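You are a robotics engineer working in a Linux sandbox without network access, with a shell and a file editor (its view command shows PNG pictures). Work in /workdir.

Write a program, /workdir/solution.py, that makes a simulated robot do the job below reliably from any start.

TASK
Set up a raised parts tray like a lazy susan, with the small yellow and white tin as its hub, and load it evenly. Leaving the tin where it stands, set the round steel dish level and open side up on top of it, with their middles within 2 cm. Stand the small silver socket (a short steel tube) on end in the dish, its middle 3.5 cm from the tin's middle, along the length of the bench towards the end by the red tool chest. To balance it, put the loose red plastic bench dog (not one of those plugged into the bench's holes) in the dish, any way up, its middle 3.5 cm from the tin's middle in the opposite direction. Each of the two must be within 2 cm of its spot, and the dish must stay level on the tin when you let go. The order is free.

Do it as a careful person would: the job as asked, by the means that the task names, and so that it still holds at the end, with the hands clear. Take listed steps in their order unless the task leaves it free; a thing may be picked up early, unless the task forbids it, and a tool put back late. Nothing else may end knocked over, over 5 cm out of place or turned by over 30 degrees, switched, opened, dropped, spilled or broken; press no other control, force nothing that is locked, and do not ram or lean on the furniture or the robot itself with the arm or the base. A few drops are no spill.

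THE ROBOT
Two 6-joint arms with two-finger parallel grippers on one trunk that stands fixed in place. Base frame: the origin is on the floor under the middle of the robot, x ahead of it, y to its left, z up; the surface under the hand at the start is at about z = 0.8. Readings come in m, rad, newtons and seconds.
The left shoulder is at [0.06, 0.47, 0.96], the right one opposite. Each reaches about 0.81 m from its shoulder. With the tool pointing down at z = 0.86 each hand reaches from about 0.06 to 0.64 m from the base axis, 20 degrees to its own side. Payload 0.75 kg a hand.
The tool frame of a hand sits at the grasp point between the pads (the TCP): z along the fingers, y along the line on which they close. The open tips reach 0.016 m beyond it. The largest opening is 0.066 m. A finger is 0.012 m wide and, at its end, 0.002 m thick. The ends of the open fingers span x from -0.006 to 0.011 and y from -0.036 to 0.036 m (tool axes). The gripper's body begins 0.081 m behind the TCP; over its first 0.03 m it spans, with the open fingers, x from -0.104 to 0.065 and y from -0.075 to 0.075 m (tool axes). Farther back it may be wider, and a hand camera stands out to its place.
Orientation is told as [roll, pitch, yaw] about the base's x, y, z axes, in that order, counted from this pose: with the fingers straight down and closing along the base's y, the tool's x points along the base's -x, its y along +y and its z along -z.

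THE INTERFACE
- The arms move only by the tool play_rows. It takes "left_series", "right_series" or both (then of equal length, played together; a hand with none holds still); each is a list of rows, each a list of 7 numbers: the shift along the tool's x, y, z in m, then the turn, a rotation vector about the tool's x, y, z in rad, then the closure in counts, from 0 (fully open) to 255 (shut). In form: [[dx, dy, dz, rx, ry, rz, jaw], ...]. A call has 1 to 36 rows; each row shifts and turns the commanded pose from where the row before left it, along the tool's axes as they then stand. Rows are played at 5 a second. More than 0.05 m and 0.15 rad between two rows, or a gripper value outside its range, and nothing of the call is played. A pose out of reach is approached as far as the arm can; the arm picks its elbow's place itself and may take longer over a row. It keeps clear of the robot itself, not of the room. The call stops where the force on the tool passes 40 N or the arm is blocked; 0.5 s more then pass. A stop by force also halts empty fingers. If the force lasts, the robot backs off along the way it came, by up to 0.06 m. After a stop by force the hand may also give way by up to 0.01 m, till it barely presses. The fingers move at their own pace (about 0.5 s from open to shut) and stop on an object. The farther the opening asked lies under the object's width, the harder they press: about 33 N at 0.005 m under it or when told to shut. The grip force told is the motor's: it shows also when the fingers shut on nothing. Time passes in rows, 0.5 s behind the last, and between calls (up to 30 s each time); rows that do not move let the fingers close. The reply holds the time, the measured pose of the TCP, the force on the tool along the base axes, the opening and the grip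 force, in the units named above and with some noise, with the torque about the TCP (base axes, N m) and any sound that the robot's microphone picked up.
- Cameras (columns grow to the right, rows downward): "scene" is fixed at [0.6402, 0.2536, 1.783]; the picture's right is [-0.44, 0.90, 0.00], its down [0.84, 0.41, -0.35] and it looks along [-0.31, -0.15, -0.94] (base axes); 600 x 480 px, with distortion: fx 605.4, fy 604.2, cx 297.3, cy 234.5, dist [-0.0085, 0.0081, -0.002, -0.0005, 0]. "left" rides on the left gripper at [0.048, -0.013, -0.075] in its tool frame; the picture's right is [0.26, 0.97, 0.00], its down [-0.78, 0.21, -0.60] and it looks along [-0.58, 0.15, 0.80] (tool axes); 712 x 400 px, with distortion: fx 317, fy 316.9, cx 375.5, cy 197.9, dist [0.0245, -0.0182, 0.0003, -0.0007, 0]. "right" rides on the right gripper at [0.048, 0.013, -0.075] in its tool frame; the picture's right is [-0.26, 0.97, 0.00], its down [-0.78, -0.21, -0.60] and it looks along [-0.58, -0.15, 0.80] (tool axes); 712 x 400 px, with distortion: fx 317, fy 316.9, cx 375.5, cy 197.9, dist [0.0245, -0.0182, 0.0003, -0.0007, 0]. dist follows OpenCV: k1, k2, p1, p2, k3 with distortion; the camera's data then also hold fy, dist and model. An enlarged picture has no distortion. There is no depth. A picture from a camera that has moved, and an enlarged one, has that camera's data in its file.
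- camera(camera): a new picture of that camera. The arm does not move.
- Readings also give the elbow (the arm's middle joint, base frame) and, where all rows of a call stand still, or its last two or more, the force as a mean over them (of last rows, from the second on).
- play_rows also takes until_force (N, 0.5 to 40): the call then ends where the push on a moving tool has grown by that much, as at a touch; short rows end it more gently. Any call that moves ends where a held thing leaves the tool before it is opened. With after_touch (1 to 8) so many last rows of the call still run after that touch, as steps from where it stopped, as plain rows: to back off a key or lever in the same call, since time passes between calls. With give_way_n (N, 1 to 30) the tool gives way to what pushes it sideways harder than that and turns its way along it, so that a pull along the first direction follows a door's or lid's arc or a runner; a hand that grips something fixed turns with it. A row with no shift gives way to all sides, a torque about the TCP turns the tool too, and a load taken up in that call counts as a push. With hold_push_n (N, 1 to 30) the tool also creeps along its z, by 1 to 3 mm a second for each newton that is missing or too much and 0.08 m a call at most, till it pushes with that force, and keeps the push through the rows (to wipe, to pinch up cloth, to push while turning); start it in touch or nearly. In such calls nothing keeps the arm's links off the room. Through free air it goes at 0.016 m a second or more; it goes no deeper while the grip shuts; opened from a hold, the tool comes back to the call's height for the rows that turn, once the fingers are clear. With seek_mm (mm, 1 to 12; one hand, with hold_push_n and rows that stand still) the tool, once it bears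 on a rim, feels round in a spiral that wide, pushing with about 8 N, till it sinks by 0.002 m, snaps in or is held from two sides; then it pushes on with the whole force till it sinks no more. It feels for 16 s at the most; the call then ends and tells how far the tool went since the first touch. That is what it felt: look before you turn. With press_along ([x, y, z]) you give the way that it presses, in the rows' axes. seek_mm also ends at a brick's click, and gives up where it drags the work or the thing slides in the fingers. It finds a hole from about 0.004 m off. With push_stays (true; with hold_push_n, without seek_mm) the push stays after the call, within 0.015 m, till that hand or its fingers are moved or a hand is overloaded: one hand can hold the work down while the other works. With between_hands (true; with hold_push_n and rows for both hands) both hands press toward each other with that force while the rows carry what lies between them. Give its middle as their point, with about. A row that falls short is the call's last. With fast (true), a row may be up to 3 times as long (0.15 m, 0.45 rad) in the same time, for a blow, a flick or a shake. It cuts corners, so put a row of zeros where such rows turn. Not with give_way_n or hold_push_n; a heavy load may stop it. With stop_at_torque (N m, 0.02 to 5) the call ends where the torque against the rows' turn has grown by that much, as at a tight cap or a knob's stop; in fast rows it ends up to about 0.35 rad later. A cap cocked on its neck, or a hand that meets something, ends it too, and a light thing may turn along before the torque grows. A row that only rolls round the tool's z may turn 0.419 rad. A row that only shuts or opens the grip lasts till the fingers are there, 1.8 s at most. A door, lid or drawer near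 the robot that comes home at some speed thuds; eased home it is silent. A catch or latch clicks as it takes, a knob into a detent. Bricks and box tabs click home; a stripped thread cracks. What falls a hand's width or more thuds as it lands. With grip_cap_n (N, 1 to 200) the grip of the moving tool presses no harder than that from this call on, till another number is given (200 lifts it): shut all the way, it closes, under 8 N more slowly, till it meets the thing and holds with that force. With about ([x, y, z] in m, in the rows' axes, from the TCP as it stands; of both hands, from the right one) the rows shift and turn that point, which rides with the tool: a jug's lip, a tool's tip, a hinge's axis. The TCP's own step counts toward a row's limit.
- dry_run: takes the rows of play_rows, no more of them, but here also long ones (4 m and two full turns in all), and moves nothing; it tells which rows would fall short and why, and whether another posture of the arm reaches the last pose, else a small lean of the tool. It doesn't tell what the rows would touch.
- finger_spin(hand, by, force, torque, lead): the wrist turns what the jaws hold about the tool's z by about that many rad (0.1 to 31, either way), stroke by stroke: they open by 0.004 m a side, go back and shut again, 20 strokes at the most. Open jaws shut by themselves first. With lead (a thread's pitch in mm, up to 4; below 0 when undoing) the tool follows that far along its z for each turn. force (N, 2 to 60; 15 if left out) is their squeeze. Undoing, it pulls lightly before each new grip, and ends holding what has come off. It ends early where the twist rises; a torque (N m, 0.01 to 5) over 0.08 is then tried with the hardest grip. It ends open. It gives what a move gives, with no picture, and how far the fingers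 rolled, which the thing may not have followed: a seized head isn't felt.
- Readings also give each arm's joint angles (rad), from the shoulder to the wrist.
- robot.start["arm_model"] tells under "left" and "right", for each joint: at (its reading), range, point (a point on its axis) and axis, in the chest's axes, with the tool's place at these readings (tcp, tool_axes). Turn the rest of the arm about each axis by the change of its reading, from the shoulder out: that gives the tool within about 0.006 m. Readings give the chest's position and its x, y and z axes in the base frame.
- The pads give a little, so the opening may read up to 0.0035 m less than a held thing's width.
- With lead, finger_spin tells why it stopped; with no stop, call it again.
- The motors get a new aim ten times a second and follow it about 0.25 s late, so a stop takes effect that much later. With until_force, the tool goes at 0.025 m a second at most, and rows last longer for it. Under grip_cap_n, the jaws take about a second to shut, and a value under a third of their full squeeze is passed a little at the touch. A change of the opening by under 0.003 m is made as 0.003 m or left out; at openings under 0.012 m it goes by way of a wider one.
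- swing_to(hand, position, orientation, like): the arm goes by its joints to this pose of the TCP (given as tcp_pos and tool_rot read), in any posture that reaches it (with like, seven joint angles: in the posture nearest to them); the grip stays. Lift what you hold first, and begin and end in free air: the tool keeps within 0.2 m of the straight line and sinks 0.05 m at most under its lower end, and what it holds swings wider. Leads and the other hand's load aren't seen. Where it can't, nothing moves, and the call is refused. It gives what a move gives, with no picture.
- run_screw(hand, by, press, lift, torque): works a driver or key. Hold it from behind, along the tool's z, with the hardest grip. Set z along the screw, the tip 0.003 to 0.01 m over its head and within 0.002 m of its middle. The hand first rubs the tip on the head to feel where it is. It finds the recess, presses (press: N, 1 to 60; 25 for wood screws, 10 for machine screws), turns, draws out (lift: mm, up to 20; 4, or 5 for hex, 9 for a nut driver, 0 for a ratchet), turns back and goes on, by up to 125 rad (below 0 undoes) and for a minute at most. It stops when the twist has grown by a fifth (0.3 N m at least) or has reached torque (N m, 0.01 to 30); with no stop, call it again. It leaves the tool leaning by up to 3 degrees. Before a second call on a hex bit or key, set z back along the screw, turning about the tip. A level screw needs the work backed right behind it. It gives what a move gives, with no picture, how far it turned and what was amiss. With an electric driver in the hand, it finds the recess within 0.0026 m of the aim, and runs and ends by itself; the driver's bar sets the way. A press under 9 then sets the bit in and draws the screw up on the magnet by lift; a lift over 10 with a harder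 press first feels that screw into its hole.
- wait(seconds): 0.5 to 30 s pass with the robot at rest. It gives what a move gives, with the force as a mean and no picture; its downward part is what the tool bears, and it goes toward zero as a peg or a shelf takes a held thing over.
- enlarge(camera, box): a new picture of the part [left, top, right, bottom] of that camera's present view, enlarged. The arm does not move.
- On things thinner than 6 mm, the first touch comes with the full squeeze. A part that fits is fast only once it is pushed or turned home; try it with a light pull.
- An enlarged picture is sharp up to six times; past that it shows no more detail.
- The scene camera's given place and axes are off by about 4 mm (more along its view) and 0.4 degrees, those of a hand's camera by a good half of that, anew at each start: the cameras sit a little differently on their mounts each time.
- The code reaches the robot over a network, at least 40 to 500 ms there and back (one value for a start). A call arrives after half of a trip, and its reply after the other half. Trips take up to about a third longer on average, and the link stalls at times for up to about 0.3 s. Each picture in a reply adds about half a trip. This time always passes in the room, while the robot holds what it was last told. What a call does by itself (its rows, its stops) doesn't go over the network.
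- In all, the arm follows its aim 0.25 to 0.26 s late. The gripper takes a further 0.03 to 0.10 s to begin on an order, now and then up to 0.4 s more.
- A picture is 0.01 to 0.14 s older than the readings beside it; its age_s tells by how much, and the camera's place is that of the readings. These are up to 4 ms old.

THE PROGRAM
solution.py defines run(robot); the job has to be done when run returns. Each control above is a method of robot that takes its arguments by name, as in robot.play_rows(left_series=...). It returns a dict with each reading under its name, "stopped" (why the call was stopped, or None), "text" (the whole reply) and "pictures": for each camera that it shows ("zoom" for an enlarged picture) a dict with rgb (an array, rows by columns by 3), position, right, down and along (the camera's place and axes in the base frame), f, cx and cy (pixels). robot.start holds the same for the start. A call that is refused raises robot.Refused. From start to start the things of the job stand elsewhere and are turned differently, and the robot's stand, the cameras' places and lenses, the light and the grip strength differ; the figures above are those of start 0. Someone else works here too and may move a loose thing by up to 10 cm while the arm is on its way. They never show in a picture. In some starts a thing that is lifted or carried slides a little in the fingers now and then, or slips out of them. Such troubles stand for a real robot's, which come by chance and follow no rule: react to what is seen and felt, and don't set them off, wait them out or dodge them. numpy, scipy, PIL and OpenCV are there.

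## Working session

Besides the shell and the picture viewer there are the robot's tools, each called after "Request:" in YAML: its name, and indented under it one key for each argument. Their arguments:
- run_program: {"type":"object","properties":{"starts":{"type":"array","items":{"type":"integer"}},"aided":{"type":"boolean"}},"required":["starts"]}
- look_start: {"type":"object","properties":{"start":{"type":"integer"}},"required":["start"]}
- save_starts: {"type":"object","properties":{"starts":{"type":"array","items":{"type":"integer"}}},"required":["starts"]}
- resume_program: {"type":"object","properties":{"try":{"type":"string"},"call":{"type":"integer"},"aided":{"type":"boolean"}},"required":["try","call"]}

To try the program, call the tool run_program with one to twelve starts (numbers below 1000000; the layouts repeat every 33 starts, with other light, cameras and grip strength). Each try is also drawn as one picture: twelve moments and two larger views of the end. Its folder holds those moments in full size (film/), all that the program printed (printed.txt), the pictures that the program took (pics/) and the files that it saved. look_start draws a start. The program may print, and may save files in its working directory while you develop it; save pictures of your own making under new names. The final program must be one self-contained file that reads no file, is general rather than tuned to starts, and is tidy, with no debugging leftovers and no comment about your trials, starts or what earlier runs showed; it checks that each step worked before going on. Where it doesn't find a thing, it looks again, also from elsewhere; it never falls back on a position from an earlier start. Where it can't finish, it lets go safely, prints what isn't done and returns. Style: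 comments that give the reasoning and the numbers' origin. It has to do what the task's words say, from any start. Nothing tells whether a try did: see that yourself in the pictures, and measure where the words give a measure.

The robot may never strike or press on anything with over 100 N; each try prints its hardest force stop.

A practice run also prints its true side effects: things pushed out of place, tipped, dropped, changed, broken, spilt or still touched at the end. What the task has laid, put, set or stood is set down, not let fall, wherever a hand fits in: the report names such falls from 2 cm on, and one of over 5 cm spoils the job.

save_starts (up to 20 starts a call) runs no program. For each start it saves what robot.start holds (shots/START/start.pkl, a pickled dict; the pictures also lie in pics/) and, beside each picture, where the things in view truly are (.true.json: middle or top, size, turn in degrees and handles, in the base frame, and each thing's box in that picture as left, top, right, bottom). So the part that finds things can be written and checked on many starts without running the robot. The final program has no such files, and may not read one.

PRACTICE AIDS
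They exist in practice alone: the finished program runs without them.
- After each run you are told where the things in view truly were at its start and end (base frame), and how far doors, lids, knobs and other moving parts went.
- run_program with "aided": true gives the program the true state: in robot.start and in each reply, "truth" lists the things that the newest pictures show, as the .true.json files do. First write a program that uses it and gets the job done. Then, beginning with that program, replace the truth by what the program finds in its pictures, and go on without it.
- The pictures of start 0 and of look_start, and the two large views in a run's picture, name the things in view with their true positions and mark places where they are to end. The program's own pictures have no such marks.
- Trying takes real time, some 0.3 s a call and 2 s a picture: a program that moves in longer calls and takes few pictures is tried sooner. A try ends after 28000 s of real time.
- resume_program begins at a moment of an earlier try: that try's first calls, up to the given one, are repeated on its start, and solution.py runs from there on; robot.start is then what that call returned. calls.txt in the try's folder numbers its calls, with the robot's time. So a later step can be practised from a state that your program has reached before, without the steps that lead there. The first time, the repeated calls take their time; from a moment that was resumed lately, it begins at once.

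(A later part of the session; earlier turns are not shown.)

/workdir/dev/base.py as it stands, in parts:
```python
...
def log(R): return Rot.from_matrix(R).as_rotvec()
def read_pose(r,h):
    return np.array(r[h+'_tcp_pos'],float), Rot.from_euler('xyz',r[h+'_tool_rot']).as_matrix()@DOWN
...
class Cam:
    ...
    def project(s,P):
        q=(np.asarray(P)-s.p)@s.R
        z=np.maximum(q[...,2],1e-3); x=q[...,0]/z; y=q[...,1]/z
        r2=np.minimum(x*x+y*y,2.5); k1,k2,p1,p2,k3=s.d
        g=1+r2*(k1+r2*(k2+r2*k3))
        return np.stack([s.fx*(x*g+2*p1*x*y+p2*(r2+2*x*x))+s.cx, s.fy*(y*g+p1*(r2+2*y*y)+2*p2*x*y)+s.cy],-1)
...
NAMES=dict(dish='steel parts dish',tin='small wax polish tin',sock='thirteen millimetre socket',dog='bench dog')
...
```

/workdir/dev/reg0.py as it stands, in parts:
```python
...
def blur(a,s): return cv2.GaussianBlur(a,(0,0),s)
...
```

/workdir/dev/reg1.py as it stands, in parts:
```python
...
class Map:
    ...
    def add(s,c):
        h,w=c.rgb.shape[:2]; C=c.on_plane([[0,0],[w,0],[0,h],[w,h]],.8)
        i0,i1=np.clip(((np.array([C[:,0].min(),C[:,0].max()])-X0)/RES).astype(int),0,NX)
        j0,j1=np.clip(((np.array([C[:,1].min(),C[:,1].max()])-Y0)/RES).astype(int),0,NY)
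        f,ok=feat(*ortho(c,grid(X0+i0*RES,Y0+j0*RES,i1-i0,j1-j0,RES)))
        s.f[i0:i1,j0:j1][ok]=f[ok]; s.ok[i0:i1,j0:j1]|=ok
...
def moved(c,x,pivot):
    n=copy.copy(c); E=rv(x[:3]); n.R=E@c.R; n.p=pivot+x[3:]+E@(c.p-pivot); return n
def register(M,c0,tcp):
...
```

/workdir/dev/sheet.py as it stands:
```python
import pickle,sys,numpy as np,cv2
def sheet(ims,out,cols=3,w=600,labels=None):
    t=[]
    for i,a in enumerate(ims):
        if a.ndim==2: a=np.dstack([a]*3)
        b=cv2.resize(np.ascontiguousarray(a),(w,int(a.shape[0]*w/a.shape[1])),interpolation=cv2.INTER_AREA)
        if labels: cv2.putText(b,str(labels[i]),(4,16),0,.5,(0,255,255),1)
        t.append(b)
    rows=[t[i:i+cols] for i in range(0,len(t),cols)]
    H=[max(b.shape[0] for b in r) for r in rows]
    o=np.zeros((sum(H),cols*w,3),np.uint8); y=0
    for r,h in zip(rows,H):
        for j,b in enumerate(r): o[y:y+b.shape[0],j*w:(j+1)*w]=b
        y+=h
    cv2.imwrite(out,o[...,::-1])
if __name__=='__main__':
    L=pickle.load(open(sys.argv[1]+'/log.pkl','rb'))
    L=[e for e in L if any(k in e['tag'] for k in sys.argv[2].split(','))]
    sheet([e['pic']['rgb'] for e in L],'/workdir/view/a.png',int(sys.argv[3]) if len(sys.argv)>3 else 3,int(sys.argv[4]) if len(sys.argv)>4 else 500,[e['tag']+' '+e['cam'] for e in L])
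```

Request:
resume_program:
  try: "003_start17"
  call: 43
  aided: true

```text
start 17: the program ran to its end; ended at 92 s after 42 calls; force stops 0; side effects: none; picture: runs/006_start17/film.png
truly, at the start (base frame, m): steel parts dish middle [0.449, 0.089, 0.821], turned 131.0 degrees; small wax polish tin middle [0.366, -0.22, 0.836], turned -90.0 degrees; thirteen millimetre socket middle [0.498, -0.316, 0.814], turned -151.0 degrees; bench dog middle [0.371, -0.329, 0.82], turned 69.0 degrees; left vice crank middle [0.353, -0.001, 0.739], turned to 0.0 degrees (shut -144.0, open 4680.0); right vice crank middle [0.353, -0.632, 0.739], turned to 0.0 degrees (shut -144.0, open 4680.0); vice jaw middle [0.676, -0.317, 0.789], slid to 0.0 (shut -0.002, open 0.065); marker cap middle [0.605, 0.215, 0.81], turned 5.0 degrees
truly, at the end (base frame, m): steel parts dish middle [0.449, 0.089, 0.821], turned 131.0 degrees; small wax polish tin middle [0.366, -0.22, 0.836], turned -90.0 degrees; thirteen millimetre socket middle [0.498, -0.316, 0.814], turned -151.0 degrees; bench dog middle [0.299, -0.313, 0.813], turned 48.0 degrees; left vice crank middle [0.353, -0.001, 0.739], turned to 0.0 degrees (shut -144.0, open 4680.0); marker cap middle [0.605, 0.215, 0.81], turned 5.0 degrees; marker pen middle [0.6, 0.266, 0.809], turned 5.0 degrees
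truly, parts that move: left vice crank turns from -144 (shut) to 4680 (open) degrees: 0 at the start, 0 to 0 on the way, 0 at the end; right vice crank turns from -144 (shut) to 4680 (open) degrees: 0 at the start, 0 to 0 on the way, 0 at the end; vice jaw slides from -2 (shut) to 65 (open) mm: 0 at the start, 0 to 0 on the way, 0 at the end
  move right [ 0.09 -0.19  1.05] err mm [ 1.5 -1.9  5.1] deg [ 0.9 -1.2  0.1] F [-0.7, -11.1, -9.6]
0 0.0661 0.0; 50 0.0528 0.1; 100 0.0399 0.1; 150 0.027 0.1; 200 0.0141 0.0; 230 0.0061 0.1; 245 0.0019 0.1; 255 0.0 25.8;
```

```bash
cd /workdir && python3 dev/sheet.py runs/006_start17 zoom_dog,zoom_sock,side 3 600
```

```text
(no output)
```

View /workdir/view/a.png

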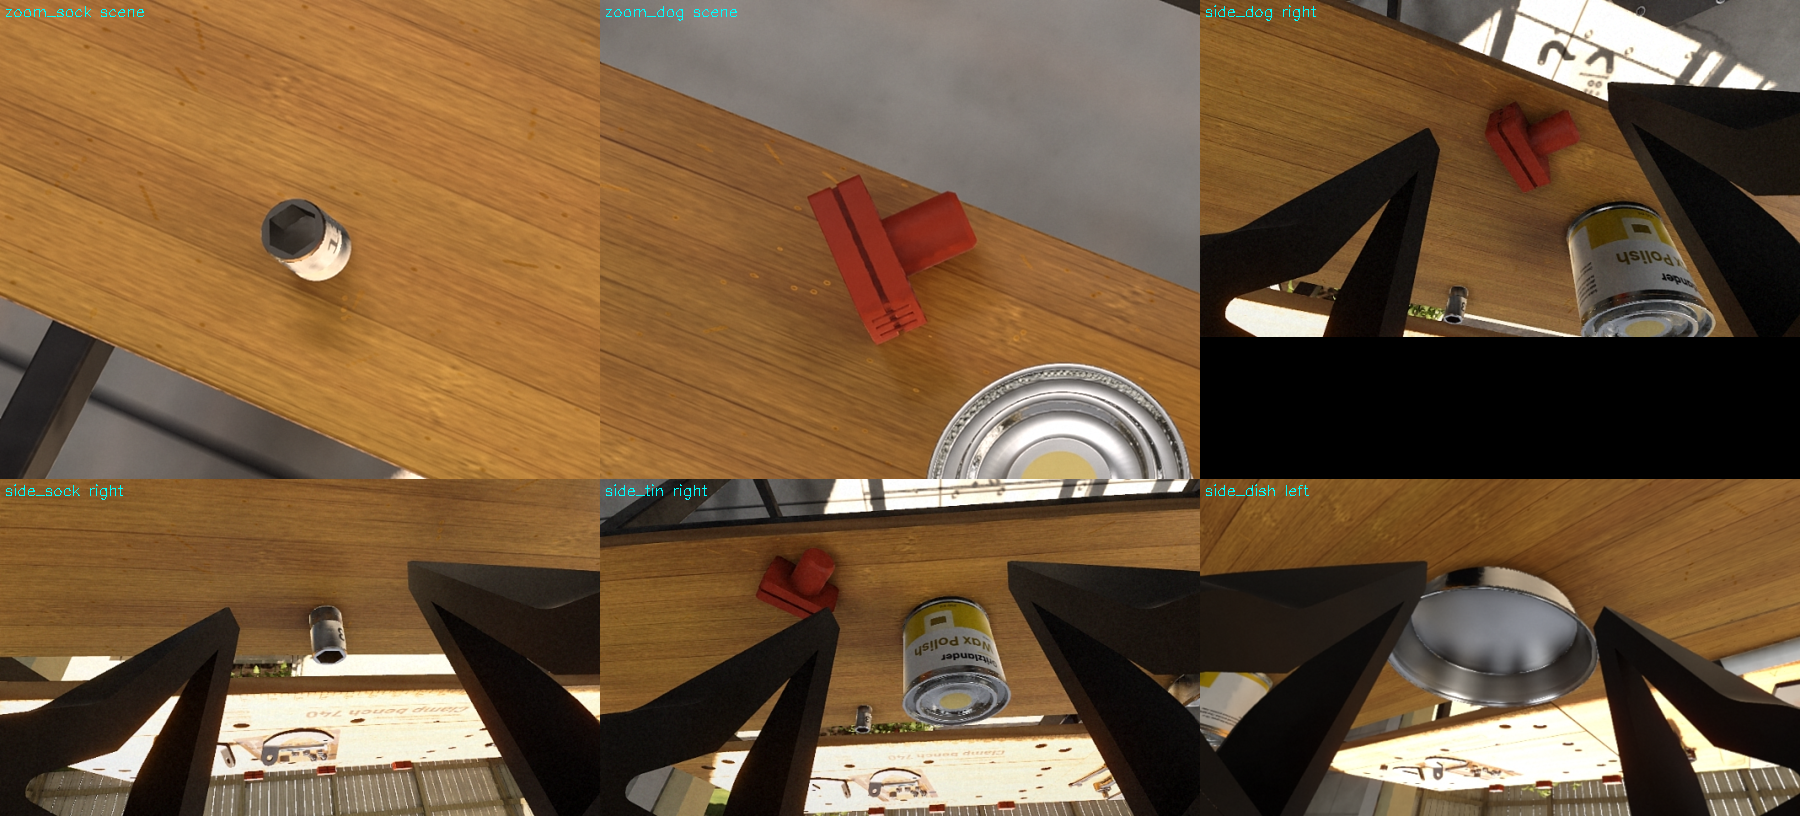

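```bash
cd /workdir && cat > /tmp/m.py <<'EOF'
import sys; sys.path.insert(0,'/workdir/dev')
from reg1 import *
from sheet import sheet
from scipy.optimize import minimize
def tensor(c,s=1.):
    g=np.log(blur(c.rgb.astype(np.float32),s)+8); gx=cv2.Sobel(g,cv2.CV_32F,1,0,scale=1/8); gy=cv2.Sobel(g,cv2.CV_32F,0,1,scale=1/8)
    return np.dstack([(gx*gx).mean(2),(gx*gy).mean(2),(gy*gy).mean(2)])
def circ(c,S,x,y,z,r,n=180):
    a=np.arange(n)*2*np.pi/n; f=lambda a:c.project(np.stack([x+r*np.cos(a),y+r*np.sin(a),z+0*a],-1))
    uv=f(a); t=f(a+.01)-uv; t/=np.linalg.norm(t,axis=1)[:,None]
    s=cv2.remap(S,uv[None,:,0].astype(np.float32),uv[None,:,1].astype(np.float32),cv2.INTER_LINEAR)[0]
    tt=s[:,0]*t[:,0]**2+2*s[:,1]*t[:,0]*t[:,1]+s[:,2]*t[:,1]**2; tr=s[:,0]+s[:,2]
    return ((np.sqrt(np.abs(tr-tt))-np.sqrt(np.abs(tt)))/(np.sqrt(tr)+.05)).mean()
ims=[]
for run,k,tags,r0,z0,R,Z in(('006_start17','dish',['zoom_dish','side_dish'],.074,.841,(.055,.08),(.795,.85)),('003_start0','dish',['zoom_dish','hover_dish','low_dish'],.074,.841,(.055,.08),(.795,.85)),('003_start13','dish',['zoom_dish','hover_dish','low_dish'],.074,.841,(.055,.08),(.795,.85)),('006_start17','tin',['zoom_tin','side_tin','side_dog'],.0365,.871,(.005,.04),(.85,.88)),('006_start17','sock',['zoom_sock','side_sock'],.009,.828,(.004,.012),(.795,.835))):
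    L=pickle.load(open('runs/'+run+'/log.pkl','rb')); M=Map()
    for e in L:
        if e['tag'].startswith('ref'): M.add(Cam(e['pic']))
    C=[]
    for e in L:
        if e['tag'] in tags:
            c=Cam(e['pic'])
            if e['cam']!='scene':
                tcp,_=read_pose(e['r'],e['cam']); x,info=register(M,c,tcp); c=moved(c,x,tcp)
            C.append((c,tensor(c)))
    P=np.array(L[0]['truth'][NAMES[k]]['centre'])
    best=max(((circ(*C[0],P[0]+a,P[1]+b,z0,r0),a,b) for a in np.arange(-.015,.015,.0005) for b in np.arange(-.015,.015,.0005)))
    x,y=P[0]+best[1],P[1]+best[2]; print(run,k,best)
    rs=np.linspace(*R,101); zs=np.linspace(*Z,111)[::-1]
    A=np.array([[[circ(c,S,x,y,z,r,90) for r in rs] for z in zs] for c,S in C]); A=A.mean(0)
    from scipy.ndimage import maximum_filter
    pk=np.argwhere((A==maximum_filter(A,9))&(A>.35*A.max())); print(sorted([(round(float(A[i,j]),2),round(rs[j]*1e3,1),round((zs[i]-.8)*1e3,1)) for i,j in pk],reverse=True)[:9])
    if k=='dish':
        c=C[0][0]; a,r=np.meshgrid(np.linspace(0,2*np.pi,720),np.arange(.082,.066,-.0001))
        uv=c.project(np.dstack([x+r*np.cos(a),y+r*np.sin(a),z0+0*a])).astype(np.float32); ims.append((255*(cv2.remap(c.rgb,uv[...,0],uv[...,1],1)/255)**.6).astype(np.uint8))
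sheet(ims,'view/a.png',1,900)
EOF
python3 /tmp/m.py 2>&1 | sed 's/np.float64//g'
```

```text
006_start17 dish ((0.5619336323542324), (-0.0004999999999999866), (-0.000999999999999987))
[(0.53, (74.2), (42.5)), (0.48, (72.5), (36.0)), (0.44, (74.5), (49.0)), (0.42, (71.3), (43.5)), (0.41, (64.0), (11.0)), (0.39, (63.0), (14.0)), (0.39, (62.0), (18.5)), (0.39, (61.8), (22.0)), (0.38, (62.5), (8.5))]
003_start0 dish ((0.5540515840848589), (0.008500000000000021), (-0.0014999999999999875))
[(0.43, (62.5), (12.5)), (0.4, (75.0), (42.0)), (0.35, (72.8), (45.5)), (0.33, (71.0), (39.0)), (0.26, (67.8), (49.5)), (0.24, (69.5), (0.0)), (0.24, (65.8), (0.5)), (0.22, (62.2), (-3.5)), (0.21, (73.8), (28.5))]
003_start13 dish ((0.5624967695060871), (-0.0014999999999999875), (0.004500000000000018))
[(0.38, (74.0), (41.0)), (0.32, (74.8), (35.0)), (0.3, (64.0), (12.5)), (0.28, (68.5), (47.5)), (0.26, (77.5), (34.0)), (0.24, (67.5), (1.5)), (0.23, (70.8), (-3.5)), (0.18, (67.0), (-4.0)), (0.17, (62.8), (-1.0))]
006_start17 tin ((0.6818360092688893), (-0.000999999999999987), (-0.0004999999999999866))
[(0.57, (36.5), (70.5)), (0.5, (27.4), (71.8)), (0.45, (29.2), (68.0)), (0.44, (36.8), (65.8)), (0.42, (32.7), (68.3)), (0.41, (11.0), (69.1)), (0.38, (15.2), (69.1)), (0.36, (23.2), (69.4)), (0.34, (24.3), (63.9))]
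006_start17 sock ((0.6128012229533831), (-0.0004999999999999866), (0.0010000000000000148))
[(0.56, (8.9), (27.7)), (0.55, (6.8), (28.1)), (0.34, (9.4), (1.9)), (0.24, (6.6), (20.5)), (0.24, (5.8), (17.9)), (0.23, (8.6), (9.9)), (0.23, (7.0), (35.0)), (0.22, (9.3), (35.0)), (0.21, (10.5), (35.0))]
```

View /workdir/view/a.png

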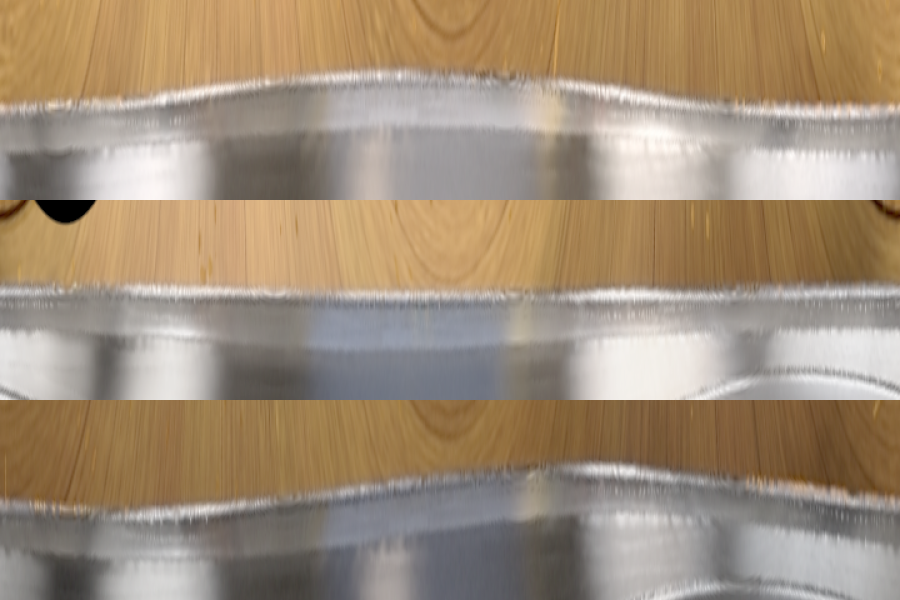

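```bash
cd /workdir && cat > /tmp/m.py <<'EOF'
import sys; sys.path.insert(0,'/workdir/dev')
from base import *
from sheet import sheet
ims=[]
for i in (0,1,4,6,7,9):
    s=pickle.load(open(f'shots/{i}/start.pkl','rb'))
    for h in('left','right'):
        c=Cam(s['pictures'][h]); p,R=read_pose(s,h)
        if h=='left' or i<2: print(i,h,c.fx,c.cx,c.cy,c.d[:2],((c.p-p)@R*1e3).round(1),(c.R[:,2]@R).round(3))
        u,v=c.project(p+R@[0,0,.008]); x0,y0=int(u-170),int(v-85)
        im=cv2.resize((255*(c.rgb[y0:y0+170,x0:x0+340]/255)**.6).astype(np.uint8),None,fx=2,fy=2,interpolation=cv2.INTER_CUBIC)
        for g in(1,-1):
            P=np.array([[11,47*g,-8],[6,35*g,16],[-6,33*g,16],[-13,35*g,-8]])/1e3
            uv=(c.project(p+P@R.T)-[x0,y0])*2+.5
            cv2.polylines(im,[(uv*16).astype(np.int32)],False,(0,255,0),1,cv2.LINE_AA,4)
        ims.append(im)
sheet(ims,'view/a.png',3,600)
EOF
python3 /tmp/m.py
```

```text
0 left 317.0 375.5 197.9 [ 0.0245 -0.0182] [ 48.1 -13.1 -74.4] [-0.577  0.151  0.803]
0 right 317.0 375.5 197.9 [ 0.0245 -0.0182] [ 48.7  11.5 -75.1] [-0.577 -0.152  0.802]
1 left 317.0 375.5 197.9 [ 0.0245 -0.0182] [ 47.1 -12.5 -74.7] [-0.578  0.153  0.802]
1 right 317.0 375.5 197.9 [ 0.0245 -0.0182] [ 46.   12.4 -75.6] [-0.577 -0.152  0.803]
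4 left 317.0 375.5 197.9 [ 0.0245 -0.0182] [ 47.6 -13.3 -74.3] [-0.578  0.153  0.802]
6 left 317.0 375.5 197.9 [ 0.0245 -0.0182] [ 47.4 -13.  -74.4] [-0.576  0.152  0.803]
7 left 317.0 375.5 197.9 [ 0.0245 -0.0182] [ 47.9 -13.3 -74.5] [-0.577  0.154  0.802]
9 left 317.0 375.5 197.9 [ 0.0245 -0.0182] [ 47.9 -13.4 -74.4] [-0.577  0.152  0.803]
```

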